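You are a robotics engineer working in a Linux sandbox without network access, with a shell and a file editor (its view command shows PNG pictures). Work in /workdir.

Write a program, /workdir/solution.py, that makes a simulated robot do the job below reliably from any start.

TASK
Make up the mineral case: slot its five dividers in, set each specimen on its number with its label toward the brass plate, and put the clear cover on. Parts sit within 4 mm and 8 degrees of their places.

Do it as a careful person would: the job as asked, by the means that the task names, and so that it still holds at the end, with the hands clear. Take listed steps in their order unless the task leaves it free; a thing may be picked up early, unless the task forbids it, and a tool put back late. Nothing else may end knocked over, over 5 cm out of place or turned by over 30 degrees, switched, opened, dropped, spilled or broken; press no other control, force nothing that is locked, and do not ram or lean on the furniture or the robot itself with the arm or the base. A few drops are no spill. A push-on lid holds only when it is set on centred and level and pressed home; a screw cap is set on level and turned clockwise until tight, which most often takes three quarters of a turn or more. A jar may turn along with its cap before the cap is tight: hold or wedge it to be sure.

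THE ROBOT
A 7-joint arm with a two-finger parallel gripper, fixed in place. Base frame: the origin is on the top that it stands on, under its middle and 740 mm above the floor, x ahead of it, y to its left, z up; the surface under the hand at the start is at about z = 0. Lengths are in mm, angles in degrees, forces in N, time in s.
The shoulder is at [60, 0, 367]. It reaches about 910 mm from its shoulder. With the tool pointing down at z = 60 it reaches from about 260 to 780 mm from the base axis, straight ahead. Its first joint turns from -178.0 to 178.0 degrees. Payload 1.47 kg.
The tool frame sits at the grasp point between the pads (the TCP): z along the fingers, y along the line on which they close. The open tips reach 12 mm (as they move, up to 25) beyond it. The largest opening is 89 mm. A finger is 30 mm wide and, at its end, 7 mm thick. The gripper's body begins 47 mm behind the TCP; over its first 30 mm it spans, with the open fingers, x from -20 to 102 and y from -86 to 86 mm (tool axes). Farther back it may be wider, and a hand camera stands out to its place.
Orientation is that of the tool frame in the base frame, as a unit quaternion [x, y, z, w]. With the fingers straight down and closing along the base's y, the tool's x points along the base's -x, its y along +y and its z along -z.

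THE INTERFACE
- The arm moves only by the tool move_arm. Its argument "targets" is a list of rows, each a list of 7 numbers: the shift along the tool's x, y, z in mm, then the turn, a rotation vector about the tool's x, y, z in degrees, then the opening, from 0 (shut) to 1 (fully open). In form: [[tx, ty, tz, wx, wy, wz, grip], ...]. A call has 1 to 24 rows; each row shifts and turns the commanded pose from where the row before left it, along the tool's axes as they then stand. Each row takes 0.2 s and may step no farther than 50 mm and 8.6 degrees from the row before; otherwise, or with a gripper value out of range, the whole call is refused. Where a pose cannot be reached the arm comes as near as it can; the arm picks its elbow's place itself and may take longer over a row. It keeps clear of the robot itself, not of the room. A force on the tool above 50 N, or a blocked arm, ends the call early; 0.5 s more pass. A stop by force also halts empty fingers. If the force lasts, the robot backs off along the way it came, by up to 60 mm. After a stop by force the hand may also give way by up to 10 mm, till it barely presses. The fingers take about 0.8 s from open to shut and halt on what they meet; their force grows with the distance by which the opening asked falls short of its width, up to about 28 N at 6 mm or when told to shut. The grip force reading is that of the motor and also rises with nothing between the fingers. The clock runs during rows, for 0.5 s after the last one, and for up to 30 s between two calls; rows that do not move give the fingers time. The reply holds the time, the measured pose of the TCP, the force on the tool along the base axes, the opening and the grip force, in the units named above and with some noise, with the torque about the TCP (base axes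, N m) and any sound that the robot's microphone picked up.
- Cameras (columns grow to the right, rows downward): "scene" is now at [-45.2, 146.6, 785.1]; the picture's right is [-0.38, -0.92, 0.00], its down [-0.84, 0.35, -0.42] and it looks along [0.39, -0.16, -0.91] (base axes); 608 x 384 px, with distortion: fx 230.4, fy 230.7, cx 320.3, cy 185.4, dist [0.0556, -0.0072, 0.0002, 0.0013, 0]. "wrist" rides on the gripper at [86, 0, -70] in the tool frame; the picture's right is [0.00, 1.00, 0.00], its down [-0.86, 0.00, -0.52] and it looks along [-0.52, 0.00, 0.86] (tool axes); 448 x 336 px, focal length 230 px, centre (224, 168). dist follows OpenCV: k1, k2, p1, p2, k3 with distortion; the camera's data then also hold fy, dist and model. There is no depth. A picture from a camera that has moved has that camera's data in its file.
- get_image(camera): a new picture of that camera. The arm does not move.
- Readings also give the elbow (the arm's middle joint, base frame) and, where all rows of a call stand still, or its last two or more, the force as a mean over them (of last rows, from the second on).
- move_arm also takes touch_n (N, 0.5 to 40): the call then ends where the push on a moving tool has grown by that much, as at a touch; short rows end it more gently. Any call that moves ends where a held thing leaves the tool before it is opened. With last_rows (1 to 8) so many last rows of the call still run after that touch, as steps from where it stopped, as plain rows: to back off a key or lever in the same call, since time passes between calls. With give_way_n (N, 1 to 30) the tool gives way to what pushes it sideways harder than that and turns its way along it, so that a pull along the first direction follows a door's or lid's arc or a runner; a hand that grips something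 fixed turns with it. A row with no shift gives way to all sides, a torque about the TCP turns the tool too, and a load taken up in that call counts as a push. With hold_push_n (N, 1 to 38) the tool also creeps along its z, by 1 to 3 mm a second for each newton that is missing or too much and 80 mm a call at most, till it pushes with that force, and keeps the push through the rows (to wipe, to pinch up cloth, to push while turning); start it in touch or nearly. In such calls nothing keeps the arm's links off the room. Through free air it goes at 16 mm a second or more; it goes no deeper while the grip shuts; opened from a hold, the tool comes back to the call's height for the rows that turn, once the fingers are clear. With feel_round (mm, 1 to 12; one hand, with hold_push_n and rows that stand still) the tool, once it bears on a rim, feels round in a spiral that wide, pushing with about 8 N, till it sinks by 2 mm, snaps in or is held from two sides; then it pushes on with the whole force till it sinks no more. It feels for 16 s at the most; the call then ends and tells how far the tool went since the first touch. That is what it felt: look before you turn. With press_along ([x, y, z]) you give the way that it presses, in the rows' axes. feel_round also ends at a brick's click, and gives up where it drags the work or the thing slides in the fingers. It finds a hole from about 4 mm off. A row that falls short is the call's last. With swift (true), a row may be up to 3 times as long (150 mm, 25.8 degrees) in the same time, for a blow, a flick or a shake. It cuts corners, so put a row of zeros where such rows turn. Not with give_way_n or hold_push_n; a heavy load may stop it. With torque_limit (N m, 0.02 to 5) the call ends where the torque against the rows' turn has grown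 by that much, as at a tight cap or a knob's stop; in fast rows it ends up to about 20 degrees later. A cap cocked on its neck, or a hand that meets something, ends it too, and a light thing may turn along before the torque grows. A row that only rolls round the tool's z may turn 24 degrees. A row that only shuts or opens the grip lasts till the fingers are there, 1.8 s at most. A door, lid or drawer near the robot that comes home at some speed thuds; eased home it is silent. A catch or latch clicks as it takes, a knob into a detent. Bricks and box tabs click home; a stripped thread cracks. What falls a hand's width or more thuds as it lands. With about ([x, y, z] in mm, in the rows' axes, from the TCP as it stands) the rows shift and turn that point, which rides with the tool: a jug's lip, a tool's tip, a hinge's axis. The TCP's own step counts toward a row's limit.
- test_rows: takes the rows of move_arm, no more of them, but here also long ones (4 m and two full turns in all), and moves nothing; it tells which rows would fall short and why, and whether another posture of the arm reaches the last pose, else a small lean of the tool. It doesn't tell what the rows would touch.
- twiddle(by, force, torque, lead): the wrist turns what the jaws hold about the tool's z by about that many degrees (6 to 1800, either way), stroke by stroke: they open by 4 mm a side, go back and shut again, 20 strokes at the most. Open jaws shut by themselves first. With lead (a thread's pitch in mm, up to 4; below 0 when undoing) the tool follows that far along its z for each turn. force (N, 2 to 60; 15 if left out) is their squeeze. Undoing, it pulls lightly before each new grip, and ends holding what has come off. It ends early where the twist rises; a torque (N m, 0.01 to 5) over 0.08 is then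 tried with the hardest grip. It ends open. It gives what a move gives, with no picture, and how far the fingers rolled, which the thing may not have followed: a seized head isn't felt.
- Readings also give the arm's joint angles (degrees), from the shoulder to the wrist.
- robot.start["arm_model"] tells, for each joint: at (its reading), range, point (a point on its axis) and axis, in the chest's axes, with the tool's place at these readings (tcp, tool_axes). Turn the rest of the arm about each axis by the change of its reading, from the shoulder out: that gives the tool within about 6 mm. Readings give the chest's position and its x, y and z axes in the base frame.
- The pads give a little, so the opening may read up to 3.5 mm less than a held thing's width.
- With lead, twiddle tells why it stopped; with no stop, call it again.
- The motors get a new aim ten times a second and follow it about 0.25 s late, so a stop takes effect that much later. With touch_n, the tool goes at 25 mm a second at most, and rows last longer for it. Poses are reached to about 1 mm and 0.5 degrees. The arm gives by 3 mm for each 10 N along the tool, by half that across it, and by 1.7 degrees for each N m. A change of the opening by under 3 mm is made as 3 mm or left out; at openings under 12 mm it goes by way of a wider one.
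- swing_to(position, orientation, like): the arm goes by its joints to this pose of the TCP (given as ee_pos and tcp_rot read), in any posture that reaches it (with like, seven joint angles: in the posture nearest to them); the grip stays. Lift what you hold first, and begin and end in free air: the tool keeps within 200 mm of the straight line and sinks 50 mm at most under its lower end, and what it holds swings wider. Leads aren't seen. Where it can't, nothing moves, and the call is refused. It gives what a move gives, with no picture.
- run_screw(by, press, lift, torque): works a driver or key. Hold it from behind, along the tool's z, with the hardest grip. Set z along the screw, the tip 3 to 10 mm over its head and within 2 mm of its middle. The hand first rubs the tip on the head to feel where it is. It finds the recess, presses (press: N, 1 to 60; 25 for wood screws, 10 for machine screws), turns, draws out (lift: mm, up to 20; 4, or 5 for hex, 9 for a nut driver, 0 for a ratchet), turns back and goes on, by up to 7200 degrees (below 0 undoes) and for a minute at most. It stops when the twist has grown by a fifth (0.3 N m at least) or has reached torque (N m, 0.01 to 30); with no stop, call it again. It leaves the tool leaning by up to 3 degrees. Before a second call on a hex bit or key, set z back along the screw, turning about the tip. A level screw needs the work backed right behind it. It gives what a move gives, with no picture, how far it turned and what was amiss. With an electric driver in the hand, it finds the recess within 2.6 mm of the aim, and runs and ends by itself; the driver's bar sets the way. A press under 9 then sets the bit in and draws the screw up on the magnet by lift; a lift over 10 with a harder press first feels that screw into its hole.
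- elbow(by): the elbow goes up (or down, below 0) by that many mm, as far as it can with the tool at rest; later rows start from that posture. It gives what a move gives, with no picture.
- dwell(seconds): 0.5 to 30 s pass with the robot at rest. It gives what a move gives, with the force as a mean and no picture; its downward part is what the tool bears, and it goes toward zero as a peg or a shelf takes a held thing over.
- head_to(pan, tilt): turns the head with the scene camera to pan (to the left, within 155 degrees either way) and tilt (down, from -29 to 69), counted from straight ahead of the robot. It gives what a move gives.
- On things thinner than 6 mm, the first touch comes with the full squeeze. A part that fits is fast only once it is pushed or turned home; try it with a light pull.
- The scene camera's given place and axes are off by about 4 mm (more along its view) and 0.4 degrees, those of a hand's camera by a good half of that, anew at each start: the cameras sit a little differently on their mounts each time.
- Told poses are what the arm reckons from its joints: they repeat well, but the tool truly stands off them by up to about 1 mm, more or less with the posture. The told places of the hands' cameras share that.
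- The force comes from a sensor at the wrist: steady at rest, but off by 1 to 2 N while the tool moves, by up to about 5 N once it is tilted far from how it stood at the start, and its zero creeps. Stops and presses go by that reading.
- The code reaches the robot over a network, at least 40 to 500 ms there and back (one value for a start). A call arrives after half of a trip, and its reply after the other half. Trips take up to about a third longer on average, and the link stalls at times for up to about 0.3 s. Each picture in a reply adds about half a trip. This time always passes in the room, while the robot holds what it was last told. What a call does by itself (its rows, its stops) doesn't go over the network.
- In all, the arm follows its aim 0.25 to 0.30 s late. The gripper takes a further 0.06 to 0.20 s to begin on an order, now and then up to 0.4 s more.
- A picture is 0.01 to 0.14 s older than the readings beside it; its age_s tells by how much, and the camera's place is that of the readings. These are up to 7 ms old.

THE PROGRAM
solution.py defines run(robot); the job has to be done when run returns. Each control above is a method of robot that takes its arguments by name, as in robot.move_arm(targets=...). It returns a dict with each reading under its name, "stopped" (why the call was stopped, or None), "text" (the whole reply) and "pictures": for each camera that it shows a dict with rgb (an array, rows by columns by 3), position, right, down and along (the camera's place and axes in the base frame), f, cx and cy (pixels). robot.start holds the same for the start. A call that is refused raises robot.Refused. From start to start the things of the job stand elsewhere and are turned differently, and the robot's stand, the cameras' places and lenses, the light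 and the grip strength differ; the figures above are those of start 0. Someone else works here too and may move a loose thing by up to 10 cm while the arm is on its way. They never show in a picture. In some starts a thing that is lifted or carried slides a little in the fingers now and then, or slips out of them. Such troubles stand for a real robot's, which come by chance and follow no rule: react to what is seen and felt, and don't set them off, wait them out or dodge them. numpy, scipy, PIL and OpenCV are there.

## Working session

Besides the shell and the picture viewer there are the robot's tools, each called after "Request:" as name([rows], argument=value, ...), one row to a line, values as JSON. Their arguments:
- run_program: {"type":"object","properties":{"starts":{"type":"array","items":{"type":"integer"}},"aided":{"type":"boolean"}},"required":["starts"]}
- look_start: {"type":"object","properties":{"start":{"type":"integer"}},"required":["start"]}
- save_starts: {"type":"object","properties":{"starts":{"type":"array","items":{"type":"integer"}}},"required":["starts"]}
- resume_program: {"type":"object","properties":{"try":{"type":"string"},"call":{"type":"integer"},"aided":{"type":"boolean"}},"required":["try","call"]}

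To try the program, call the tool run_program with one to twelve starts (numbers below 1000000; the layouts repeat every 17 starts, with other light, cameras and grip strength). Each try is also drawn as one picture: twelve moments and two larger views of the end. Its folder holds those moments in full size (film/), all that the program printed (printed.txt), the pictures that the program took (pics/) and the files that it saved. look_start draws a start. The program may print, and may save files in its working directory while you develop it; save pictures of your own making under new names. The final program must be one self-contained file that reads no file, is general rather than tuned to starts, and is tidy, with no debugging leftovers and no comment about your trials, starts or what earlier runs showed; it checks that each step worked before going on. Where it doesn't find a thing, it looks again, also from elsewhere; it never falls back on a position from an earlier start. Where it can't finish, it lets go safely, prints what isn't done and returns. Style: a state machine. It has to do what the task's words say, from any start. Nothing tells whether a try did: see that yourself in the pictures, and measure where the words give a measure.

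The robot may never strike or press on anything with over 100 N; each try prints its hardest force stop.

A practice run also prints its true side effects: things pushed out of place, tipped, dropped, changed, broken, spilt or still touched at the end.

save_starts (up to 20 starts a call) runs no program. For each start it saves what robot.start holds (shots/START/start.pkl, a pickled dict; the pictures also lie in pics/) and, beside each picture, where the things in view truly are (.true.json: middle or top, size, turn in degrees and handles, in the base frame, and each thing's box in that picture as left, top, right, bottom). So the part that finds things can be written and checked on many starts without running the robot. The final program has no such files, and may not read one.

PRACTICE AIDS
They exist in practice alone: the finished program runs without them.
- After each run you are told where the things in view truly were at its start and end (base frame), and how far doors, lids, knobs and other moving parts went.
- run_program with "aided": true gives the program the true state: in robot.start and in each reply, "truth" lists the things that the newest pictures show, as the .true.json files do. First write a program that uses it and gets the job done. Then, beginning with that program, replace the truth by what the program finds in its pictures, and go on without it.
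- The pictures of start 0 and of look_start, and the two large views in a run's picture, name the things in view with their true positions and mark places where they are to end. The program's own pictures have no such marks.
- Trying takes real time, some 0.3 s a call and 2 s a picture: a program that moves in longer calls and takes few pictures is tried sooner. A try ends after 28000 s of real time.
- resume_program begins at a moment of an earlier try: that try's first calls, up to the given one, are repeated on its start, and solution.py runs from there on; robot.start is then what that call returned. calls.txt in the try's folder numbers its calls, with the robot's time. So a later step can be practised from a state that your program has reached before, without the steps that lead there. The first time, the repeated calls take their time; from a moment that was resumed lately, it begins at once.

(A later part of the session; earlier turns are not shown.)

```bash
cd /workdir && cat src/p_job.py
```

```text
# ---------------------------------------------------------------- the job

ORDER = ('short', 'long', 'specimen', 'cover')
HOME = {'short': 7.5, 'long': 5.0, 'specimen': 10.5, 'cover': 4.5}      # heights over its seat below which a part is in
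# Shifts along the pads' width and the closing line, and turns, that are tried one by one with a part that catches.
NUDGES = ((0, 0, 0), (1.2, 0, 0), (-1.2, 0, 0), (0, 1.1, 0), (0, -1.1, 0), (2.4, 0, 0), (-2.4, 0, 0),
          (0, 0, 1.6), (0, 0, -1.6), (1.4, 1.3, 0), (-1.4, -1.3, 0), (1.4, -1.3, 0), (-1.4, 1.3, 0),
          (3.6, 0, 0), (-3.6, 0, 0), (0, 2.3, 0), (0, -2.3, 0))
# How far a part may sway or slide in the fingers, or settle as they shut on it: along and about the pads' width,
# the closing line and the upright.
SWAY = {'short': (0.3, 0.4, 0.3, 0.4, 0.4, 0.4), 'long': (0.3, 0.4, 0.3, 0.4, 0.3, 0.3),
        'specimen': (0.3, 0.7, 0.3, 0.7, 0.6, 1.2), 'cover': (0.5, 0.5, 0.6, 0.5, 1.5, 1.5)}
SLIDE = {'short': (0.8, 0.4, 3, 0.5, 3, 0.5), 'long': (0.8, 0.4, 3, 0.5, 3, 0.5),
         'specimen': (0.8, 0.7, 2.5, 1.5, 3, 2), 'cover': (1, 0.7, 3, 1, 4, 4)}
SETTLE = {'short': (0.5, 1, 0.2, 0.2, 0.2, 2), 'long': (0.5, 1, 0.2, 0.2, 0.2, 1),
          'specimen': (1.5, 1.5, 0.5, 5, 1.5, 8), 'cover': (0.35, 1.5, 0.3, 0.3, 0.3, 1.5)}
MOST_SETBACKS, MOST_SEARCHES, MOST_FAILURES = 30, 2, 10


class Job:
    """The state machine: each state is a method that returns the next one.

    survey_room -> survey_case -> search -> feel_table -> choose
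    choose -> approach -> take -> carry -> aim -> set_down -> let_go -> choose     (once or twice for each part)
    choose -> review -> choose -> ... -> finish                                    (after each step of the job)
    choose -> shift_case -> choose                                                 (no room over the case)
    choose -> pick_up -> [tip_over] -> stand_up or drag -> recover                 (a part has fallen over)
    any setback -> recover -> [retrieve -> search] -> choose, or give_up -> report
    """

    def __init__(self, robot):
        self.arm = Arm(robot)
        self.scene = Scene(self.arm)
        self.room = self.scene.room
        self.state = self.survey_room
        self.part = self.plan = self.way = self.hover = None
        self.hold = self.gripped = self.held_gap = None     # the tool's pose in a held part's frame, now and at first
        self.hints = []
        self.setbacks = self.vain_searches = 0

    def run(self):
        while self.state is not None:
            log('STATE', self.state.__name__, self.part or '')
            try:
                self.state = self.state()
            except (Setback, self.arm.robot.Refused, np.linalg.LinAlgError) as setback:
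                log('SETBACK', setback, self.arm.T[:3, 3])
                print(f'Setback with {self.part}: {setback}' if self.part else f'Setback: {setback}')
                self.setbacks += 1
                if self.state == self.give_up:
                    self.state = self.report
                else:
                    self.state = self.recover if self.setbacks < MOST_SETBACKS else self.give_up

    def survey_room(self):
        self.scene.measure_room()
        return self.survey_case

    def survey_case(self):
        self.scene.measure_case()
        log('cal', self.arm.mount[:3, 3], self.scene.case[:3, 3], yaw_of(self.scene.case), '%.4f' % self.scene.scale)
        return self.search

    def search(self):
        """Looks for the parts that are not accounted for."""
        scene = self.scene
        scene.expect_anything(True)
        self.arm.open_to(FULL_OPENING)
        self.vain_searches += not scene.find_parts(self.hints)
        scene.expect_anything(False)
        log('  found again', not scene.missing(), scene.parts[-1], scene.parts[-1].T[:3, 3], err(scene.parts[-1]))
        return self.choose if self.hints else self.feel_table

    def feel_table(self):
        """Touches a free spot of the table, whose height the pictures give less well."""
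        arm, room = self.arm, self.room
        arm.open_to(18)
        for spot in free_spots(room, Part('specimen', None), self.scene.case)[:4]:
            options = []
            for yaw in range(0, 360, 45):
                T = pose(tool_down(yaw), spot + tip_reach(arm.gap) * UP)
                if all_clear(room, [raised(T, 60), raised(T, 12)], arm.gap, 8):
                    best = room.posture([raised(T, 60), T], arm.q)
                    options += [(*best, T)] if best else []
            _, q, T = min(options, key=lambda option: option[0], default=(0, None, None))
            if q is not None and arm.travel(room, q):
                touched = not arm.feel(raised(T, 6), 4) and arm.feel(raised(T, -6), 2.5, 1.0)
                felt = arm.T[2, 3] - tip_reach(arm.gap)
                log('felt', felt, 'seen', room.table, arm.force, arm.gap)
                arm.line(raised(T, 60))
                if touched and abs(felt - room.table) < 4 and self.scene.calibrate(self.scene.case, felt):
                    log('cal', self.arm.mount[:3, 3], self.scene.case[:3, 3], yaw_of(self.scene.case), '%.4f' % self.scene.scale)
                    log_parts(self.scene)
                    break
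        return self.choose

    def choose(self):
        """Picks the next part in the leaflet's order, and a plan for it."""
        scene, self.part = self.scene, None
        log_state(self)
        loose = [part for part in scene.parts if not part.seated and part.failures < MOST_FAILURES]
        for part in loose:
            if part.fallen:
                self.part = part
                return self.pick_up
        kind = next((kind for kind in ORDER if len(scene.seated(kind)) < WANTED[kind]), None)
        if any(part.kind != kind and not part.checked for part in scene.seated()):
            return self.review
        if kind is None:
            return self.finish
        if head_room(self.room, scene.case) < 5 and self.can_shift_case():
            return self.shift_case
        waiting = [part for part in loose if part.kind == kind]
        if not waiting:
            self.hints = [scene.case[:3, 3]]
            return self.retrieve if kind in scene.missing() and self.vain_searches < MOST_SEARCHES else self.give_up
        elbow_room = {number: PLATE.distance(seat[:3, 3]) for number, seat in scene.free_seats(kind).items()}
        for part in waiting if kind == 'short' else ():
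            part.number = min(elbow_room, key=elbow_room.get)
        for part in sorted(waiting, key=lambda part: (elbow_room[part.number], apart(part.T, scene.seat(part)))):
            plan = make_plan(self.room, part, scene.seat(part), self.arm.q)
            if plan is not None:
                self.part, self.plan = part, plan
                if plan.final:
                    plan.goal = inv(scene.case) @ plan.goal
                log('plan', part, self.plan.grip.place, self.plan.grip.lean, self.plan.grip.width, self.plan.cost, self.plan.final)
                return self.approach
        log('NO PLAN', [(str(part), part.T[:2, 3]) for part in waiting])
        if any(part.shunned for part in waiting) or len(self.room.snags) > len(PEGS):
            self.room.reset_snags()
            for part in waiting:
                part.shunned = []
            raise Setback('every grip has been tried')
        return self.shift_case if head_room(self.room, scene.case) < 60 and self.can_shift_case() else self.give_up

    def can_shift_case(self):
        scene = self.scene
        self.plan = plan_to_shift(self.room, scene.case, scene.case_origin, scene.seated(), self.arm.q)
        return self.plan is not None

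    def shift_case(self):
        """Draws the case a little way out from under the robot's plate."""
        arm, scene, plan = self.arm, self.scene, self.plan
        _, at, there, above = plan.take.poses
        arm.open_to(plan.grip.opening)
        if not arm.travel(self.room, plan.take.q):
            raise Setback('there is no way to the case')
        if not scene.follow_case(arm.picture()):
            scene.find_case()
            return self.choose
        if arm.feel(at, 4):
            raise Setback('the fingers met something')
        self.shut()
        arm.feel(there, 20, 3)
        log('NOTE shifted', arm.T[:3, 3] - at[:3, 3], arm.gap, arm.force, arm.stopped)
        scene.place_case(shifted(scene.case, (arm.T[:3, 3] - at[:3, 3]) * (1, 1, 0)))
        arm.open_to(plan.grip.opening)
        arm.line(raised(arm.T, above[2, 3] - arm.T[2, 3]))
        if not scene.follow_case(arm.picture()):
            scene.find_case()
        if apart(scene.case, plan.goal) > 5:
            raise Setback('the case has not come along')
        return self.choose

    def approach(self):
        """Brings the open fingers before the part, and makes sure of its place."""
        arm, scene, part = self.arm, self.scene, self.part
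        arm.open_to(self.plan.grip.opening)
        if not arm.travel(self.room, self.plan.take.q):
            part.shunned.append(self.plan.grip)
            log('no way to the stand-off')
            return self.choose
        fit = scene.fit(part, [arm.picture()], 2.0)
        log('  standoff', fit.quality, fit.count, fit.move, 'err', err(part, fit.T, True))
        if not fit.good:
            raise Setback('it is gone')
        self.way = [fit.T @ inv(part.T) @ T for T in self.plan.take.poses]
        scene.place(part, fit.T)
        return self.take

    def take(self):
        """Goes down round the part, shuts the fingers on it and lifts it."""
        arm, scene, part, grip = self.arm, self.scene, self.part, self.plan.grip
        before, at, *lift = self.way
        part.shunned.append(grip)
        if arm.feel(between(before, at, 0.8), 4) or arm.feel(at, 4):
            log('  touched on the way down', (inv(at) @ arm.T)[:3, 3], arm.force)
            raise Setback('the fingers met something')
        fit = scene.fit(part, [arm.picture()], 1.0)
        log('  between', fit.quality, fit.count, fit.move, 'err', err(part, fit.T, True))
        if fit.count >= 6 and fit.quality < 0.25:
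            raise Setback('it is not between the fingers')
        self.shut()
        if self.plan.final and part.failures < 2 and abs(arm.gap - grip.width * scene.scale) > 1.3:
            part.failures += 1
            raise Setback('it sits askew between the fingers')
        part.shunned.pop()
        picture = arm.picture()
        level = scene.fit(part, [picture], 1.0)
        turned = self.fit_held(part.T, picture, SETTLE)
        log('  on table', level.quality, level.count, level.move, 'turned', turned.quality, turned.move, 'err', err(part, level.T, True), 'or', err(part, turned.T, True))
        if max(level.quality, turned.quality) > 0.4:
            part.T = turned.T if turned.quality > level.quality + 0.16 or part.kind == 'cover' else level.T
        self.lift(lift)
        self.check_hold(arm.picture())
        return self.carry

    def shut(self, may_turn=False):
        """Shuts the fingers on what the plan is for; may_turn says that it may come to stand on edge between them."""
        arm, width = self.arm, self.plan.grip.width
        arm.open_to(0)
        log('  closed', arm.gap, width, arm.force)
        if not (1.5 if may_turn else max(width - 6, width / 2)) < arm.gap < width + min(6, width / 2):
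            raise Setback('the fingers have not shut on it')

    def lift(self, way):
        arm, part = self.arm, self.part
        self.hold = self.gripped = inv(part.T) @ arm.T
        self.held_gap, self.scene.load = arm.gap, apply(inv(self.hold), part.outline())
        del self.room.things[part]
        for T in way:
            arm.line(T, 10)

    def holding(self):
        return self.hold is not None and abs(self.arm.gap - self.held_gap) < min(4.0, self.held_gap / 2)

    def fit_held(self, guess, picture, spread):
        tool, part = self.arm.T, self.part
        pinch = upright(*apply(tool, (0, 0, tip_reach(self.arm.gap) - 7)), closing_yaw(tool))
        return Fit(self.scene.shapes[part.kind], guess, [picture], spread[part.kind], pinch, self.scene.hiders(part))

    def check_hold(self, picture):
        """Makes sure that the part is still in the fingers, and notes it if it has slid there."""
        if not self.holding():
            raise Setback('it has left the fingers')
        part, tool = self.part, self.arm.T
        guess = tool @ inv(self.gripped)
        steady = self.fit_held(guess, picture, SWAY)
        turns = range(-48, 49, 6) if part.kind == 'cover' and steady.quality < 0.4 else [0]
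        slid = max((self.fit_held(guess @ upright(0, 0, 0, turn), picture, SLIDE) for turn in turns),
                   key=lambda fit: fit.quality)
        log('  hold', steady.quality, steady.count, steady.move, 'slid', slid.quality, slid.count, slid.move, 'gap', self.arm.gap, 'err', err(part, tool @ inv(self.gripped), True), 'then', err(part, steady.T, True), 'or', err(part, slid.T, True))
        if slid.quality > max(0.4, steady.quality + (0.08 if slid.move[2] < -1.5 else 0.18)):
            self.hold = self.gripped = inv(slid.T) @ tool
            log('  SLID', slid.move, err(part, slid.T, True))
        elif steady.quality > 0.4:
            self.hold = inv(steady.T) @ tool
        self.scene.load = apply(inv(self.hold), part.outline())

    def goal(self):
        """Where the held part is to go."""
        return self.scene.case @ self.plan.goal if self.plan.final else self.plan.goal

    def carry(self):
        """Brings the held part over its goal."""
        arm, scene, part, grip = self.arm, self.scene, self.part, self.plan.grip
        put = (reach_to_set(self.room, part, self.goal(), self.hold, grip, arm.q)
               or reach_to_set(self.room, part, self.goal(), grip.T, grip, arm.q))
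        if put is None or not arm.travel(self.room, put.q, scene.load):
            log('no way to carry', put is None)
            return self.put_aside
        self.hover = put.poses[0][2, 3]
        return self.aim

    def sight(self):
        """Checks the held part and the case in one picture; returns whether the case is where it was."""
        picture = self.arm.picture()
        self.check_hold(picture)
        return not self.plan.final or self.scene.follow_case(picture, self.part, self.arm.T @ inv(self.hold))

    def aim(self):
        """Makes sure of the goal from above it, and looks for the case if that has been moved."""
        if self.sight():
            return self.set_down
        self.scene.find_case()
        return self.carry

    def set_down(self):
        """Lowers the part by feel; where it catches on the way in, tries again a little to one side."""
        arm, part, plan = self.arm, self.part, self.plan
        rim = RIM[part.kind] if plan.final else 6
        bottom = plan.grip.early if plan.final and plan.grip.early else -2.5
        for *nudge, turn in NUDGES if plan.final else NUDGES[:1]:
            at = self.goal() @ upright(0, 0, 0, turn * TURN_DOUBT[part.kind])
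            T = shifted(at @ self.hold, rot(2, closing_yaw(arm.T)) @ (*nudge, 0))
            arm.line(raised(T, arm.aim[2, 3] - T[2, 3]))
            for height, force, step in ((rim + 5, 4, 4.0), (rim - 4, 3, 0.8), (bottom, 4, 1.5)):
                if arm.feel(raised(T, height), force, step):
                    break
            short = arm.T[2, 3] - T[2, 3]
            log('  down', nudge, (inv(self.goal()) @ arm.T @ inv(self.hold))[:3, 3], arm.force, arm.gap)
            if not self.holding():
                raise Setback('it has left the fingers')
            if short < HOME[part.kind]:
                return self.let_go
            log_picture(self, 'blocked')
            arm.line(raised(arm.T, max(rim - short, 0) + 22), 10)
            if not self.sight():
                self.rise()
                return self.aim
            if short > rim + 10 and any(nudge):
                break
        self.rise()
        log('it will not go in')
        if not plan.final:
            self.room.snags += part.boxes(plan.goal)
        return self.put_aside

    def rise(self):
        self.arm.line(raised(self.arm.T, max(0, self.hover - self.arm.T[2, 3])))

    def put_aside(self):
        """Chooses a free place on the bench for the held part, to take it afresh from there."""
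        part, plan = self.part, self.plan
        part.failures += 2
        part.shunned.append(plan.grip)
        spot = next(resting_poses(self.room, part, self.hold, plan.grip, self.arm.T, self.arm.q), None)
        if spot is None or part.failures > 2 * MOST_FAILURES:
            return self.give_up
        plan.goal, plan.final = spot, False
        return self.carry

    def let_go(self):
        """Opens the fingers, rises, and checks that the part has stayed where it was put."""
        arm, scene, part, plan = self.arm, self.scene, self.part, self.plan
        stopped_high = (arm.T - self.goal() @ self.hold)[2, 3] > plan.grip.early + 3.5
        arm.open_to(max(plan.grip.release, arm.gap + 5))
        self.hold = scene.load = None
        scene.place(part, self.goal())
        self.rise()
        picture = arm.picture()
        if plan.final:
            part.seated, part.checked = True, False
            scene.follow_case(picture)
            return self.review if stopped_high or scene.in_seat(part, [picture]) is False else self.choose
        fit = scene.fit(part, [picture], 2.0)
        log('  staged', fit.quality, fit.count, fit.move, 'err', err(part, fit.T, True))
        if not fit.good:
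            raise Setback('it does not stand where it was put')
        scene.place(part, fit.T)
        return self.choose

    def review(self):
        """Looks at the case from several sides, and more closely at any new part that isn't clearly in its seat."""
        scene, self.part = self.scene, None
        pictures = list(filter(scene.follow_case, scene.look_around(apply(scene.case, WALL_TOP * UP), 230, 4)))
        if len(pictures) < 2:
            pictures = []
            scene.find_case()
        for part in [part for part in scene.seated() if not part.checked]:
            if not scene.in_seat(part, pictures):
                top = apply(scene.seat(part), part.slabs()[0][1][2] * UP)
                closer = scene.look_around(top, CLOSE_UP[part.kind], 3)
                if scene.in_seat(part, list(filter(scene.follow_case, closer))) is False:
                    log('NOT IN SEAT', part)
                    scene.forget(part)
                    self.hints = [top]
                    raise Setback(f'{part} is not in its seat')
            part.checked = True
        return self.choose

    def recover(self):
        """After a setback: gets the hand clear and takes up the job again at the right point."""
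        arm, scene, part = self.arm, self.scene, self.part
        if self.holding():
            arm.line(raised(arm.T, max(0, self.room.table + CARRY_HEIGHT - part.lowest(arm.T @ inv(self.hold)))))
            return self.stand_up if part.fallen else self.carry
        if arm.grip == 0:
            arm.open_to(loosened(arm.gap))
        if part is not None:
            below = np.r_[arm.T[:2, 3], self.room.table]
            self.hints = list(np.linspace(below, part.T[:3, 3], int(apart(part.T, arm.T) / 200 + 1.5))[::-1])
            part.T = part.T if self.hold is None else pose(p=below)
            scene.forget(part)
        self.hold = scene.load = self.part = None
        arm.line(backed(arm.T, np.clip(self.room.table + 100 - arm.T[2, 3], 0, 70)))
        if scene.case is None:
            return self.survey_case if scene.room_pictures else self.survey_room
        return self.retrieve if scene.missing() else self.choose

    def retrieve(self):
        """Looks for lost parts where they were last known to be; after a search in vain, farther around too."""
        scene = self.scene
        scene.expect_anything(True)
        self.arm.open_to(FULL_OPENING)
        for part in scene.lost[:]:
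            spots = [part.T[:3, 3]]
            if self.vain_searches:
                spots += self.hints + list(spots[0] + 100 * rot(2, np.arange(0, 360, 90))[:, :, 0])
            any(part not in scene.lost or scene.retrieve(part, spot) for spot in spots)
        scene.expect_anything(False)
        return self.search if scene.missing() else self.choose

    def pick_up(self):
        """Takes hold of a fallen part and lifts it."""
        arm, part = self.arm, self.part
        part.failures += 1
        for other in self.scene.seated(part.kind):
            other.checked = other.checked and apart(other.T, part.T) > 2 * PITCH
        self.plan = plan_to_right(self.room, part, arm.q)
        if self.plan is None:
            return self.drag
        grip, (_, at, *lift) = self.plan.grip, self.plan.take.poses
        log('plan', part, 'RIGHT', grip.place, grip.lean, grip.width, tilt_of(self.plan.goal), self.plan.cost)
        part.shunned.append(grip)
        arm.open_to(grip.opening)
        if not arm.travel(self.room, self.plan.take.q):
            log('no way to the fallen part')
            return self.choose
        if not arm.feel(backed(at, 14), 3):
            arm.feel(backed(at, -3.5 * by_edges(part, grip)), 2.5, 1.0)
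        log('  reached', (inv(at) @ arm.T)[:3, 3], arm.force, arm.stopped)
        if (inv(at) @ arm.T)[2, 3] < -3:
            raise Setback('the fingers met something')
        self.shut(may_turn=by_edges(part, grip))
        part.shunned.pop()
        self.lift(lift)
        return self.tip_over if can_tip(part, grip) and arm.gap > 5 else self.stand_up

    def drag(self):
        """Draws a fallen divider away from what leaves no room for a finger beside it."""
        arm, plan = self.arm, plan_to_drag(self.room, self.part, self.arm.q)
        arm.open_to(0)
        if plan is None or not arm.travel(self.room, plan.take.q):
            self.part.failures += 2
            raise Setback('there is no way to take hold of it')
        _, at, there, _ = plan.take.poses
        if not arm.feel(backed(at, 17), 3) and arm.feel(backed(at, -6), 2.5, 1.0):
            arm.go(shifted(arm.T, there[:3, 3] - at[:3, 3]), 2.0, 2.0, hold_push_n=4)
            log('NOTE dragged', arm.T[:3, 3] - at[:3, 3], arm.force)
        arm.line(raised(arm.T, STAND_OFF))
        return self.recover

    def tip_over(self):
        """Lets a divider that is held by its edges tip flat onto the lower finger, so as to hold it by its faces."""
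        arm, part = self.arm, self.part
        choices = tipping_postures(self.room, part, self.hold, arm.q)[:12:3]
        if any(arm.travel(self.room, q, self.scene.load) for q in choices):
            arm.open_to(DIVIDER_HEIGHT + 5)
            arm.wait(0.5)
            arm.open_to(0)
            log('NOTE tipped', arm.gap, arm.T[:3, 3])
            log_picture(self, 'tipped')
        if 1 < arm.gap < 6:
            self.plan.grip = Grip(self.plan.grip.place, 180 * (self.hold[0, 0] > 0), 0, 1, 2 * DIVIDER_HALF, 0)
            self.hold, self.held_gap = self.plan.grip.T, arm.gap
        return self.stand_up

    def stand_up(self):
        """Sets a fallen part down on a free spot, as upright as the grip allows, to look at it afresh there."""
        arm, scene, part, grip = self.arm, self.scene, self.part, self.plan.grip
        if not self.holding():
            raise Setback('it has left the fingers')
        for at in resting_poses(self.room, part, grip.T, grip, arm.T, arm.q):
            if arm.travel(self.room, reach_to_set(self.room, part, at, grip.T, grip, arm.q).q, scene.load):
                break
        else:
            return self.give_up
        above = arm.T
        if not arm.feel(raised(at @ grip.T, 12), 3):
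            arm.feel(raised(at @ grip.T, -8), 2.5, 1.0)
        log('  stood', arm.T[2, 3] - (at @ grip.T)[2, 3], arm.force, arm.gap)
        if not self.holding():
            raise Setback('it has left the fingers')
        for gap in (grip.release, 0, grip.release) if grip.width < 5 else (grip.width + 14,):
            arm.open_to(gap)
        part.T, self.hold, scene.load = at, None, None
        arm.line(backed(arm.T, 40), 10)
        arm.line(raised(arm.T, above[2, 3] + 30 - arm.T[2, 3]))
        return self.recover

    def finish(self):
        """Takes the hand well clear of the case."""
        self.scene.look(self.scene.case[:3, 3], 380)
        log('DONE', log_end(self.scene))
        print('The case is made up.')
        return None

    def give_up(self):
        """Sets down whatever is in the fingers, and takes the hand up."""
        arm, start = self.arm, self.arm.T
        if self.holding():
            arm.feel(raised(start, self.room.table - 3 - (start @ inv(self.hold))[2, 3]), 3)
        arm.open_to(arm.gap + 10)
        arm.line(raised(start, max(0, self.room.table + 100 - start[2, 3])))
        return self.report

    def report(self):
        """Says what is left to do."""
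        left = {kind: WANTED[kind] - len(self.scene.seated(kind)) for kind in ORDER}
        names = {'short': 'short dividers', 'long': 'long divider', 'specimen': 'specimens', 'cover': 'cover'}
        print('Not done:', ', '.join(f'{names[kind]} ({count} not in place)' for kind, count in left.items() if count)
              or 'the last check')
        return None


def run(robot):
    Job(robot).run()
```

```bash
cd /workdir && cat src/n_scene.py
```

```text
# ---------------------------------------------------------------- knowing where things are

WANTED = {'long': 1, 'specimen': 10, 'cover': 1, 'short': 4}
LEAST_SCORE = {'long': 0.55, 'specimen': 0.35, 'cover': 0.55, 'short': 0.47}
LEAST_QUALITY = {'long': 0.42, 'specimen': 0.4, 'cover': 0.38, 'short': 0.42, 'case': 0.35}
CLOSE_UP = {'long': 220, 'specimen': 185, 'cover': 240, 'short': 190}      # from how far each is looked at closely
TURN_DOUBT = {'long': 0.4, 'specimen': 2.0, 'cover': 0.4, 'short': 0.8, 'case': 0.4}    # degrees to a millimetre


class Scene:
    """What is known of the room, the case and the parts, and the ways of looking for them."""

    def __init__(self, arm):
        self.arm = arm
        start = arm.robot.start['pictures']
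        self.first_pictures = [Picture(start['scene']), Picture(start['wrist'], gap=arm.gap)]
        self.room = Room(find_bench(self.first_pictures)[1])
        self.expect_anything(True)
        self.scale, self.shapes = 1.0, make_shapes(1.0)
        self.case, self.case_origin, self.digits = None, None, []
        self.room_pictures, self.case_pictures = [], []
        self.parts, self.lost = [], []
        self.overviews, self.proposals, self.rejected, self.tried = [], [], [], []
        self.load = None

    def expect_anything(self, unknown):
        """While parts are unaccounted for, the hand keeps above the height of the tallest."""
        self.room.things.pop('unknown', None)
        if unknown:
            self.room.things['unknown'] = [Box(self.room.bench, (-700, -500, -50), (700, 500, KNOB_TOP - 8))]

    def place(self, part, T):
        part.T = T
        self.room.things[part] = part.boxes()

    def forget(self, part):
        self.room.things.pop(part, None)
        if part in self.parts:
            self.parts.remove(part)
            self.lost.append(part)

    def seated(self, *kinds):
        return [part for part in self.parts if part.seated and part.kind in (kinds or WANTED)]

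    def missing(self):
        return [kind for kind, count in WANTED.items() if sum(part.kind == kind for part in self.parts) < count]

    def seat(self, part):
        return self.case @ seat_in_case(part.kind, part.number, self.scale)

    def place_case(self, T):
        for part in self.parts:
            if part.seated:
                self.place(part, T @ inv(self.case) @ part.T)
        self.case = T
        slabs = self.scale * np.array([slab(PLINTH, 0, FLOOR)] + wall_slabs())
        self.room.things['case'] = [Box(T, *bulk) for bulk in slabs]

    def hiders(self, *subjects):
        boxes = [PLATE, COLUMN, self.room.leaflet]
        for name, more in self.room.things.items():
            if name not in (*subjects, 'unknown') and getattr(name, 'kind', None) != 'cover':
                boxes += more
        return boxes

    def fit(self, part, pictures, doubt, guess=None):
        """Fits a part that stands level, within about doubt millimetres of where it is thought to be."""
        spread = (doubt, doubt, 0.25, 0, 0, doubt * TURN_DOUBT[part.kind])
        guess = part.T if guess is None else guess
        near = [box for box in self.hiders(part) if box.distance(guess[:3, 3]) < 200]
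        fit = Fit(self.shapes[part.kind], guess, pictures, spread, hiders=near)
        fit.T = upright(*fit.T[:2, 3], guess[2, 3], yaw_of(fit.T))
        fit.good = fit.quality > LEAST_QUALITY[part.kind] and fit.count >= 14
        return fit

    def follow_case(self, picture, held=None, at=None):
        """Corrects the case's pose by a picture; returns False if the picture shows that it is not there.

        held is a part in the hand, and at its pose.
        """
        dividers = self.seated(*HALF_LENGTH)
        veiled = any(part.kind == 'cover' and (part.seated or part is held) for part in self.parts)
        shape = case_shape(self.scale, self.digits, dividers, veiled)
        hiders = self.hiders('case', *dividers) + (held.boxes(at) if held and not veiled else [])
        near, far = (Fit(shape, self.case, [picture], (doubt, doubt, 0.15, 0, 0, 0.3 * doubt), hiders=hiders)
                     for doubt in (0.6, 4.0))
        log('  case', near.quality, near.count, near.move, 'far', far.quality, far.move, 'err', err_case(near.T))
        fit = far if far.quality > near.quality + 0.05 else near
        if fit.count < 25:
            return True
        if fit.quality > 0.4:
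            self.place_case(upright(*fit.T[:2, 3], self.case[2, 3], yaw_of(fit.T)))
        return fit.quality > 0.4

    def find_case(self):
        """Looks for the case around where it was."""
        for distance in (300, 400, 480):
            picture = self.look(apply(self.case, (0, 0, FLOOR)), distance)
            rough = picture and self.spot_case([picture])
            if rough is not None:
                self.place_case(rough)
                picture = self.look(apply(self.case, (0, 0, FLOOR)), 220)
                if picture is not None and self.follow_case(picture):
                    self.case_origin = self.case
                    return
        raise Setback('the case is gone')

    def in_seat(self, part, pictures):
        """Whether pictures show a part down in its seat, and not perched; None if they don't show enough of it."""
        shape = self.shapes['label' if part.kind == 'specimen' else part.kind]
        seat, hiders, turn = self.seat(part), self.hiders(part), TURN_DOUBT[part.kind]
        fit = pictures and Fit(shape, seat, pictures, (1, 1, 0.3, 0, 0, turn), hiders=hiders)
        if not fit or fit.count < 10:
            return None
        rivals = [Fit(shape, seat @ T, pictures, (1.5, 1.5, 1, turn, turn, turn), hiders=hiders)
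                  for T in part.perches()]
        perched = max(rival.quality * (rival.count > fit.count / 2) for rival in rivals)
        names = {clear_best(likeness(picture, fit.T, self.scale)) for picture in pictures if part.kind == 'specimen'}
        log('  seat', part, len(pictures), fit.quality, fit.count, fit.move, 'perched', perched, names, 'err', err(part, seat, True))
        if fit.quality < max(0.47, perched - 0.07) or np.abs(fit.move[:2]).max() > 3.3:
            return False
        return None if names == {None} else part.kind != 'specimen' or part.number in names

    def look(self, target, distance, leans=(25, 10, 40, -10), yaws=range(0, 360, 20)):
        """A picture of a point from about this distance; None if the hand can't get there."""
        for farther, tries in ((1, leans), (1.25, (25, 5, 45, -15, -35, 65))):
            views = viewpoints(self.room, np.asarray(target), distance * farther, self.arm.gap, tries, yaws, self.arm.q)
            for _, q in views[:2] + views[2:14:3]:
                if self.arm.travel(self.room, q, self.load):
                    return self.arm.picture()
        return None

    def look_around(self, target, distance, count):
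        """Pictures of a point from up to this many directions that lie well apart."""
        target, pictures, leans, yaws = np.asarray(target), [], (5, 25, 45, -15), range(0, 360, 30)
        views = viewpoints(self.room, target, distance, self.arm.gap, leans, yaws, self.arm.q)
        if len(views) < 2 * count:
            views += viewpoints(self.room, target, 1.3 * distance, self.arm.gap, (*leans, 65, -35), yaws, self.arm.q)

        def merit(view):
            cost, q = view
            sight = unit((tool_pose(q) @ CAMERA_IN_TOOL)[:3, 3] - target)
            novelty = min([np.linalg.norm(sight - unit(picture.eye - target)) for picture in pictures] + [0.55])
            return 20 * novelty - cost / 2 - np.abs(q - self.arm.q).max() / 100

        while views and len(pictures) < count:
            views.sort(key=merit)
            if self.arm.travel(self.room, views.pop()[1], self.load):
                pictures.append(self.arm.picture())
        return pictures

    def overview(self, target, distance):
        picture = self.look(target, distance)
        if picture is not None:
            self.overviews.append(picture)
        return picture

    def measure_room(self):
        """Finds the bench with its walls and the leaflet, from the middle outward."""
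        room, self.overviews = self.room, []
        self.overview(apply(room.bench, (0, -20, 0)), 470)
        room.bench = find_bench(self.first_pictures + self.overviews)[1]
        fit_room(room, self.overviews or self.first_pictures)
        room.slack = 25.0
        for side in (-330, 330):
            self.overview(apply(room.bench, (side, -10, 0)), 470)
        if not self.overviews or fit_room(room, self.overviews) < 0.17:
            self.first_pictures += self.overviews + [self.arm.head_picture(pan) for pan in (-60, 0, 60)]
            room.bench, room.slack = find_bench(self.first_pictures)[1], 45.0
            raise Setback('the mat is not where it seemed to be')
        room.slack, self.room_pictures = 0.0, self.overviews[:]
        self.expect_anything(True)

    def spot_case(self, pictures):
        """The case's rough pose in any of these pictures, or None."""
        fits = []
        for picture in pictures:
            for _, T in candidates('case', self.room, picture)[:2]:
                for guess in [T @ upright(0, shift, 0, other_way) for other_way in (0, 180) for shift in (-6, 6)]:
                    if self.case is None or abs(wrap(yaw_of(guess) - yaw_of(self.case))) < 90:
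                        fit = Fit(self.shapes['case'], guess, [picture], (4, 4, 0, 0, 0, 1.5), hiders=(PLATE, COLUMN))
                        digits = len(digit_spots(picture, fit.T)) if fit.quality > 0.3 else 0
                        fits.append((fit.quality * min(1, fit.count / 60) + digits / 40, fit.T))
        score, T = max(fits, key=lambda fit: fit[0], default=(0, None))
        return T if score > LEAST_QUALITY['case'] else None

    def measure_case(self):
        """Looks at the empty case from all sides, which also tells how the camera sits on the hand."""
        rough = self.spot_case(self.overviews)
        while rough is None and (target := self.least_seen(330)) is not None:
            rough = self.spot_case(filter(None, [self.overview(target, 330)]))
        self.case_pictures, self.tried = [], []
        if rough is None:
            raise Setback('the case is not to be seen')
        middle, heading = apply(rough, (0, 0, FLOOR)), yaw_of(rough)
        for turn, distance, leans in ((90, 200, (0, 12, -15)), (0, 240, (28, 15, 40)), (270, 200, (28, 12, 40)),
                                      (180, 240, (0, 15, -15))):
            picture = self.look(middle, distance, leans, heading + turn + np.array([0, -20, 20, -40, 40]))
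            if picture is not None:
                self.case_pictures.append(picture)
        if not (self.case_pictures and len(digit_spots(self.case_pictures[-1], rough)) > 2 and self.calibrate(rough)):
            self.overviews = []
            self.overview(middle, 400)
            raise Setback('the numbers in the case are not clear')

    def calibrate(self, rough, table=None):
        """Sets the camera's seat, the table's height and all that depends on them; returns whether that worked."""
        found = calibrate(self.case_pictures + self.room_pictures, rough, table)
        if found is None or found[3] > 0.2:
            return False
        self.arm.mount, self.case_origin, self.scale, _ = found
        close_views = [picture for part in self.parts for picture in part.pictures]
        for picture in self.room_pictures + self.case_pictures + self.overviews + close_views:
            picture.mount = self.arm.mount
        self.room.bench[2, 3] = self.case_origin[2, 3]
        fit_room(self.room, self.room_pictures)
        self.room.reset_snags()
        self.shapes = make_shapes(self.scale)
        self.digits = digit_outlines(self.case_pictures, self.case_origin, self.scale)
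        self.place_case(self.case_origin)
        for part in self.parts:
            part.T[2, 3] = self.room.table
            self.place(part, self.fit(part, part.pictures, 1.0).T)
        return True

    def is_taken(self, part):
        """Whether a part would stand inside the case or another part."""
        length, width = np.maximum(2 * np.array(part.slabs()[0][1][:2]) - 7, 1)
        points = plane_grid(raised(part.T, 3), length, width, 4)
        boxes = [boxes[0] for name, boxes in self.room.things.items() if name not in (part, 'unknown')]
        inside = np.array([box.distance(points) < 1.5 for box in boxes]).any(0)
        return inside.mean() > (0.3 if part.kind in HALF_LENGTH else 0.02) or not self.room.on_bench(part.T[:3, 3], 5)

    def propose(self, picture):
        """Notes the places where a picture seems to show parts of the kinds that are missing."""
        for kind in self.missing():
            for score, T in candidates(kind, self.room, picture)[:25]:
                part = Part(kind, T)
                if score < LEAST_SCORE[kind] or (kind != 'cover' and self.is_taken(part)):
                    continue
                guesses = [T @ upright(0, 0, 0, yaw) for yaw in range(0, 180, 4)] if kind == 'cover' else [T]
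                if kind == 'specimen':
                    guesses.append(T @ upright(0, 2 * LABEL_Y, 0, 180))
                fit = max((self.fit(part, [picture], 4 if kind == 'cover' else 2.5, guess) for guess in guesses),
                          key=lambda fit: fit.quality * min(1, fit.count / 45))
                if fit.quality > LEAST_QUALITY[kind] - 0.06:
                    part.T = fit.T
                    self.proposals.append((score + fit.quality, part))

    def next_proposal(self):
        """The most likely of the noted places that is still of interest, or None."""
        missing = self.missing()
        self.proposals = [(merit, part) for merit, part in self.proposals
                          if part.kind in missing and not self.is_taken(part)
                          and not any(kind == part.kind and apart(T, part.T) < 5 for kind, T in self.rejected)]
        if not self.proposals:
            return None
        kind = min((part.kind for _, part in self.proposals), key=missing.index)
        least = min(max(merit for merit, part in self.proposals if part.kind == kind), 1.35) - 0.2
        likely = [(merit, part) for merit, part in self.proposals if part.kind == kind and merit > least]
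        _, nearest = min(likely, key=lambda proposal: apart(proposal[1].T, self.arm.T))
        _, chosen = max((proposal for proposal in likely if apart(proposal[1].T, nearest.T) < 45), key=lambda p: p[0])
        self.proposals = [(merit, part) for merit, part in self.proposals if part is not chosen]
        return chosen

    def close_view(self, part, attempt):
        heading, sideways = yaw_of(part.T), np.array([0, 15, -15, 30, -30, 180, 195, 165, 210, 150])
        distance = CLOSE_UP[part.kind]
        if part.kind == 'specimen':
            leans = ((25, 12, 38), (12, 0, 38), (38, 0, -15))[attempt % 3]
            label = apply(part.T, (0, -6, BASE_HEIGHT))
            yaws = range(0, 360, 20) if attempt == 0 else heading + 90 + np.arange(-80, 81, 20)
            return self.look(label, distance, leans, yaws)
        leans = ((25, 12, 38), (8, 38, -8))[attempt % 2]
        top = apply(part.T, (0, 0, part.slabs()[0][1][2]))
        picture = self.look(top, distance, leans, heading + 90 + sideways + 40 * (attempt % 2))
        return picture or self.look(top, distance + 50, leans)

    def fit_any_way_round(self, part, picture):
        """Fits a part in a close view; a specimen in each way that it may be turned, keeping the most convincing."""
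        turns = [upright(0, 0, 0, yaw) for yaw in range(0, 360, 90)] + [upright(0, 2 * LABEL_Y, 0, 180)]
        if part.kind != 'specimen':
            return self.fit(part, [picture], 3.0)
        fits = [self.fit(part, [picture], 3.0, part.T @ turn) for turn in turns]
        return max(fits, key=lambda fit: fit.quality + (clear_best(likeness(picture, fit.T, self.scale)) is not None))

    def inspect(self, part):
        """Looks closely at a part until its label is read or two views agree on it; returns whether it is there."""
        part.pictures, doubts, scores = [], 0, 0
        for attempt in range(4):
            picture = self.close_view(part, attempt)
            fit = picture and self.fit_any_way_round(part, picture)
            good = fit and fit.good
            if not good or (part.kind in HALF_LENGTH and not ends_sharply(picture, part.kind, fit.T, self.scale)):
                doubts += 1
                if doubts > 1 + len(part.pictures) or (fit and fit.count > 20 and fit.quality < 0.25):
                    return False
                continue
            if apart(fit.T, part.T) > 4 or abs(wrap(yaw_of(fit.T) - yaw_of(part.T))) > 45:
                part.pictures, scores = [], 0
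            part.pictures.append(picture)
            part.T = self.fit(part, part.pictures, 1.0, fit.T).T
            if self.is_taken(part):
                return False
            if part.kind == 'specimen':
                seen = likeness(picture, fit.T, self.scale)
                part.number, scores = clear_best(seen), scores + seen
                if part.number is not None:
                    return True
            elif len(part.pictures) > 1:
                return True
        unclaimed = set(range(len(MINERALS))) - {other.number for other in self.parts if other.kind == 'specimen'}
        if part.kind == 'specimen' and len(part.pictures) > 1 and len(unclaimed) == 1:
            part.number = unclaimed.pop()
            return scores[part.number] >= max(scores.max() - 0.2, 0.36 * len(part.pictures))
        return False

    def admit(self, part):
        """Takes an inspected part into the list, in place of an older record of the same one."""
        for other in self.parts[:]:
            if other.kind == part.kind != 'short' and other.number == part.number:
                self.forget(other)
        records = [other for other in self.lost
                   if other.kind == part.kind and (part.kind == 'short' or other.number == part.number)]
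        if records:
            record = min(records, key=lambda other: apart(other.T, part.T))
            part.failures, part.shunned = record.failures, record.shunned
            self.lost.remove(record)
        self.parts.append(part)
        self.place(part, part.T)
        self.room.reset_snags()

    def free_seats(self, kind):
        """The poses of the empty seats for a kind of part, by number."""
        numbers = set(range(WANTED[kind])) - {part.number for part in self.seated(kind)}
        return {number: self.case @ seat_in_case(kind, number, self.scale) for number in sorted(numbers)}

    def find_stray(self, part, target, pictures):
        """The pose of a part near a point, in whatever way it lies, or None. A likely one is looked at again."""
        kinds = [StraySearch] + [LabelSearch] * (part.kind == 'specimen')
        searches = ([CoverSearch(self.room, target, self.shapes['cover'])] if part.kind == 'cover'
                    else [kind(self.room, part, target, self.hiders(), self.scale) for kind in kinds])
        seats = list(self.free_seats(part.kind).values())
        finds = [(*search.best_fit(search.rough_poses(pictures)[:36] + seats, pictures), search)
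                 for search in searches if pictures]
        merit, T, search = max(finds, key=lambda find: find[0], default=(0, None, None))
        if merit > 0.65:
            closer = self.look_around(apply(T, search.middle), CLOSE_UP[part.kind], 3)
            merit, T = search.best_fit([T], pictures + closer)
        log('NOTE stray', part, merit, T is not None and (T[:3, 3], round(tilt_of(T)), err(part, T, True)))
        return T if merit > 0.8 else None

    def knocked_over(self, target, pictures):
        """The dividers that stood near a point and that the pictures no longer show there."""
        for part in self.parts[:]:
            if part in self.parts and part.kind in HALF_LENGTH and not part.seated and not part.fallen:
                fit = part.boxes()[0].distance(target) < 110 and self.fit(part, pictures, 2.0)
                log('  neighbour', part, fit and (fit.quality, fit.count, err(part, None, True)))
                if fit and fit.count > 50 and not fit.good:
                    yield part

    def retrieve(self, part, spot):
        """Looks around a spot for a lost part, which may be seated, standing or fallen; returns whether it is there."""
        target = np.r_[spot[:2], self.room.table + BASE_HEIGHT]
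        pictures = self.look_around(target, CLOSE_UP[part.kind] + 70, 4)
        near_case = apart(self.case, pose(p=target)) < 200
        if near_case and not any(self.follow_case(picture) for picture in pictures):
            self.find_case()
        for other in self.knocked_over(target, pictures):
            self.forget(other)
            self.retrieve(other, other.T[:3, 3])
        numbers = list(self.free_seats(part.kind)) if part.kind == 'short' else [part.number]
        for part.number in numbers if near_case and part.kind != 'cover' else ():
            if self.in_seat(part, pictures):
                return self.admit_seated(part)
        T = self.find_stray(part, target, pictures)
        if T is None:
            return False
        for part.number in numbers:
            if any(lies_at(T, way) for way in turned_seats(part, self.seat(part))):
                return self.admit_seated(part)
        part.T = upright(*part.boxes(T)[0].T[:2, 3], self.room.table, heading_of(T))
        nothing_to_lean_on = self.room.things_distance(apply(part.T, part.outline()) + 5 * UP, ('unknown',)).min() > 4.5
        on_edge = part.kind in HALF_LENGTH and (T[2, 2] < -0.9 or (T[2, 2] > 0.85 and nothing_to_lean_on))
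        part.seated, part.fallen = False, not ((on_edge or lies_at(T, part.T)) and self.inspect(part))
        if part.fallen:
            part.number, part.T = numbers[0], raised(T, max(0, self.room.table - part.lowest(T)))
        self.admit(part)
        return True

    def admit_seated(self, part):
        """Takes a lost part back as seated; one that had been put there before needs no further check."""
        part.T, part.checked, part.seated, part.fallen = self.seat(part), part.seated, True, False
        log('NOTE in its seat', part)
        self.admit(part)
        return True

    def least_seen(self, distance):
        """The middle of the largest stretch of bench that no overview has shown well; None if none is left."""
        grid = plane_grid(raised(self.room.bench, BASE_HEIGHT), 1200, 860, 20)
        unseen = self.room.on_bench(grid, 22) & (np.linalg.norm(grid - SHOULDER, axis=-1) < 1000)
        unseen &= PLATE.distance(grid + 70 * UP) > 0
        for picture in self.overviews:
            ray = picture.eye - grid
            near = (np.linalg.norm(ray, axis=-1) < 1.25 * distance) & (unit(ray)[..., 2] > 0.72)
            unseen &= ~ndimage.binary_erosion(picture.covers(grid, self.room) & near, np.ones((3, 3)), border_value=1)
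        for target in self.tried:
            unseen &= np.linalg.norm(grid - target, axis=-1) > 70
        if unseen.sum() < 3:
            return None
        density = ndimage.gaussian_filter(unseen.astype(float), distance / 90, mode='constant') * unseen
        self.tried.append(grid[np.unravel_index(np.argmax(density), density.shape)])
        return self.tried[-1]

    def find_parts(self, hints=()):
        """Looks over the bench, again and from nearer, until every part is found; returns whether all are.

        hints are the places to begin with, the likeliest last.
        """
        if hints:
            self.overviews, self.proposals, self.rejected = [], [], []
        fresh, hints, self.tried = self.overviews[:], list(hints), []
        for distance in (470, 330, 250):
            while True:
                for picture in fresh:
                    self.propose(picture)
                while (part := self.next_proposal()) is not None:
                    guess = part.T
                    if self.inspect(part):
                        self.admit(part)
                    else:
                        self.rejected.append((part.kind, guess))
                        log('rejected', part.kind, guess[:3, 3])
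                if not self.missing():
                    return True
                target, farthest = (hints.pop(), 330) if hints else (self.least_seen(distance), distance)
                if target is None:
                    break
                log('overview', farthest, target, self.missing())
                fresh = list(filter(None, [self.overview(target, farthest)]))
            fresh, self.tried, self.rejected = [], [], []
        return False
```

```bash
cd /workdir && cat dropper3.py dropper2.py percher.py; cat rv2.py rv.sh show.sh
```

```text
class Dropper(Job):
    def __init__(s,robot):
        Job.__init__(s,robot); s.rng=np.random.default_rng(int(abs(robot.start['pictures']['scene']['f'])*1000)+_SEED); s.count={}
    def choose(s):
        if s.scene.seated('long') and all(p.checked for p in s.scene.seated()): log('DONE',log_end(s.scene)[:0]); return None
        return Job.choose(s)
    def pick_up(s):
        if tilt_of(s.part.T)>40 and s.rng.random()<_DRAG: log('NOTE forced drag'); return s.drag
        return Job.pick_up(s)
    def lift(s,way):
        part,arm,rng=s.part,s.arm,s.rng
        key=len(s.scene.seated()); n=s.count.get(key,0)
        on_stand=min(b.distance(apply(part.T,part.outline())).min() for b in s.room.snags)<1
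        if s.state!=s.take or n>=2 or not on_stand or rng.random()<0.3: return Job.lift(s,way)
        s.count[key]=n+1
        Job.lift(s,[raised(arm.T,rng.uniform(9,45))])
        arm.line(shifted(arm.T,rng.normal(size=3)*(2,2,0))@pose(rot(2,rng.normal()*2)@rot(1,rng.normal()*(3 if part.kind=='short' else 1))@rot(0,rng.normal()*3)))
        d=(arm.T[:3,:3].T@(0,0,rng.uniform(0,6))).tolist()
        arm.read(arm.robot.move_arm(targets=[d+[0,0,0,.25]]*3)); arm.line(raised(arm.T,25))
        arm.open_to(0); log('NOTE drop own'); part.failures=0; raise Setback('dropped')
    def carry(s):
        part,arm,scene,room,rng=s.part,s.arm,s.scene,s.room,s.rng
        key=len(s.scene.seated()); n=s.count.get(key,0)
        if n>=2 or not s.plan.final or (n and rng.random()<0.3): s.count[key]=2 if s.plan.final else n; return Job.carry(s)
        s.count[key]=n+1; where=rng.choice(['path','path','case','seat'])
        for _ in range(60):
            goal=raised(s.goal(),CARRY_HEIGHT-6)@s.hold
            if where=='case': T=upright(*apply(scene.case,(rng.uniform(-120,120),rng.uniform(-50,50),0))[:2],room.table+CARRY_HEIGHT+6,rng.uniform(0,360))@s.hold
            elif where=='path': T=between(arm.T,goal,rng.uniform(0.05,0.95))
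            else: T=shifted(goal,rng.normal(size=3)*(2,2,0)-rng.uniform(0,20)*UP)@pose(rot(2,rng.normal()*2))
            v=unit(goal[:3,3]-arm.T[:3,3])*(1,1,0)*rng.uniform(0,25)*(where!='seat'); A=shifted(T,-2.5*v); B=shifted(T,2.5*v)
            best=room.posture([A,B],arm.q)
            if best is None or best[0]>9 or not all_clear(room,[A,B],arm.gap,5,(),scene.load): continue
            if not arm.travel(room,best[1],scene.load): continue
            d=(arm.T[:3,:3].T@v).tolist(); g=min(1,(arm.gap+25)/89)
            arm.read(arm.robot.move_arm(targets=[d+[0,0,0,0]]*2+[d+[0,0,0,g]]*3)); break
        else:
            return Job.carry(s)
        arm.open_to(0); log('NOTE drop',where); part.failures=0; raise Setback('dropped')
def _run(robot):
    import builtins; global print
    print=lambda *a,**k: None if 'dropped' in str(a[0]) else builtins.print(*a,**k)
    Dropper(robot).run()
class Dropper(Job):
    def __init__(s,robot):
        Job.__init__(s,robot); s.rng=np.random.default_rng(int(abs(robot.start['pictures']['scene']['f'])*1000)); s.mode=_MODE; s.count={}
    def carry(s):
        part,arm,scene,room,rng=s.part,s.arm,s.scene,s.room,s.rng
        key=(part.kind,part.number)
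        if key in s.count or not s.plan.final: return Job.carry(s)
        s.count[key]=1; k=sum(c[0]==part.kind for c in s.count)
        where={'A':dict(short=[None,'case','pegs','case'],long=[rng.choice(['case','case','pegs'])],specimen=['topple','case','end']),
               'B':dict(short=[None]*4,long=[None],specimen=[None]*5+['case','topple','case','case','case'],cover=['case'])}[s.mode][part.kind]
        where=where[min(k,len(where))-1]
        if where is None: return Job.carry(s)
        if where=='end': log('DONE',log_end(scene)[:0]); return s.give_up
        for _ in range(60):
            if where=='case': spot=apply(scene.case,(rng.uniform(-120,120),rng.uniform(-50,50),0)) if part.kind!='cover' else apply(scene.case,(rng.uniform(-60,60),rng.uniform(-40,40),0))
            elif where=='pegs': spot=apply(room.bench,(rng.uniform(-100,100),rng.uniform(10,100),0))
            else:
                sp=free_spots(room,part,scene.case); spot=sp[rng.integers(min(6,len(sp)))]
            T=upright(*spot[:2],room.table+CARRY_HEIGHT+6,rng.uniform(0,360))@s.hold
            if where=='topple': T=raised(T,15)@pose(rot(1,rng.choice([-1,1])*rng.uniform(50,80)))@pose(rot(0,rng.uniform(-20,20)))
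            v=rot(2,rng.uniform(0,360))@(rng.uniform(0,25),0,0); A=shifted(T,-2.5*v); B=shifted(T,2.5*v)
            best=room.posture([A,B],arm.q)
            if best is None or best[0]>7 or not all_clear(room,[A,B],arm.gap,5,(),scene.load): continue
            if where=='topple':
                arm.line(raised(arm.T,40))
                if not arm.travel(room,best[1]): continue
            elif not arm.travel(room,best[1],scene.load): continue
            d=(arm.T[:3,:3].T@v).tolist(); g=min(1,(arm.gap+25)/89)
            arm.read(arm.robot.move_arm(targets=[d+[0,0,0,0]]*2+[d+[0,0,0,g]]*3)); break
        else:
            return Job.carry(s)
        arm.open_to(0); log('NOTE drop',where); raise Setback('dropped')
def _run(robot): Dropper(robot).run()
class Dropper(Job):
    def __init__(s,robot):
        Job.__init__(s,robot); s.rng=np.random.default_rng(int(abs(robot.start['pictures']['scene']['f'])*1000)); s.off={}
        s.mode='div' if s.rng.random()<0.4 else 'spec'; log('NOTE mode',s.mode); s.scene.in_seat=lambda *a:True
    def goal(s):
        p=s.part
        if not s.plan.final: return Job.goal(s)
        if p not in s.off:
            n=len(s.scene.seated(p.kind)); o=np.eye(4)
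            if p.kind=='specimen' and n>=4: o=pose(p=rot(2,90*s.rng.integers(4))@(s.rng.uniform(3,5),0,0))
            if p.kind=='short' and s.mode=='div' and n>=2: o=pose(p=(s.rng.choice([-4,4]),0,0))
            s.off[p]=o
        HOME[p.kind]=25
        return Job.goal(s)@s.off[p]
    def review(s):
        S=s.scene
        if len(S.seated('specimen'))<10 and s.mode=='spec': 
            log('REVIEW'); [S.follow_case(P) for P in S.look_around(apply(S.case,(0,0,WALL_TOP)),230,4)]; log('ENDREVIEW'); return s.choose
        s.arm.open_to(89)
        log('REVIEW'); [S.follow_case(P) for P in S.look_around(apply(S.case,(0,0,WALL_TOP)),230,6)]; log('ENDREVIEW')
        return s.report
def _run(robot): Dropper(robot).run()
import sys,glob,re
for d in sorted(sum((glob.glob('runs/%s*'%a) for a in sys.argv[1:]),[])):
    print('\n==',d,end='')
    for l in open(d+'/log.txt'):
        m=re.match(r'\[(\d+)\] +(.*)',l)
        if not m: 
            if 'Error' in l or 'File' in l: print(l)
            continue
        n,t=m.groups(); num=[float(x) for x in re.findall(r'-?\d+\.?\d*',t.replace('float64',''))]
        if t.startswith('NOTE drop'): print('\n',n,t[5:],end=':')
        elif t.startswith('NOTE stray'):
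            if 'specimen' in t: num=num[1:]
            e=max(map(abs,num[5:8]),default=0)
            print(' [%s %s %.2f t%d%s]'%(n,t.split()[3],num[0],num[4] if len(num)>4 else -1,(' ERR%d/t%d'%(e,num[-1]) if e>3 or len(num)>10 and abs(num[-1]-num[-2])>8 else '')),end='')
        elif 'RIGHT' in t:
            num=[float(x) for x in re.findall(r'-?\d+\.?\d*',t.split('RIGHT')[1].replace('float64',''))]; print(' grip(%d,l%d,w%.0f,r%.0f)'%(num[0],num[2],num[3],num[4]),end='')
        elif t.startswith('NOTE tipped'): print(' tip%.0f'%num[0],end='')
        elif t.startswith('NOTE dragged'): print(' drag',end='')
        elif t.startswith('NOTE in its'): print(' INSEAT',end='')
        elif t.startswith('SETBACK') and 'dropped' not in t: print(' !%s %s!'%(n,'left tool' if 'left the' in t else t[8:].split('[')[0][:30].strip()),end='')
        elif re.match('no way|NOT IN|NO PLAN|DONE|found again|NOTE forced',t): print(' <%s %s>'%(n,t.replace('NOTE ','')[:24]),end='')
for d in runs/$1*; do echo "== $d"; grep -E "NOTE|RIGHT|SETBACK|reached|stood|tipped|Error|File|no way|NOT IN|NO PLAN|DONE|found again F" $d/log.txt | grep -v "SETBACK dropped" | sed -E 's/  */ /g; s/\[ /[/g; s/array//g; s/np.float64//g; s/stopped in row.*/touch/; s/specimen [0-9]+ //; s/ divider//; s/NOTE //; s/[()]//g' | cut -c1-150; done
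show () 
{ 
    awk -v a=$2 -v b=$3 '{n=substr($1,2)+0} n>=a&&n<=b' runs/$1*/log.txt | grep -v STATE | sed 's/  */ /g; s/\[ /[/g' | cut -c1-${4:-230}
}
```

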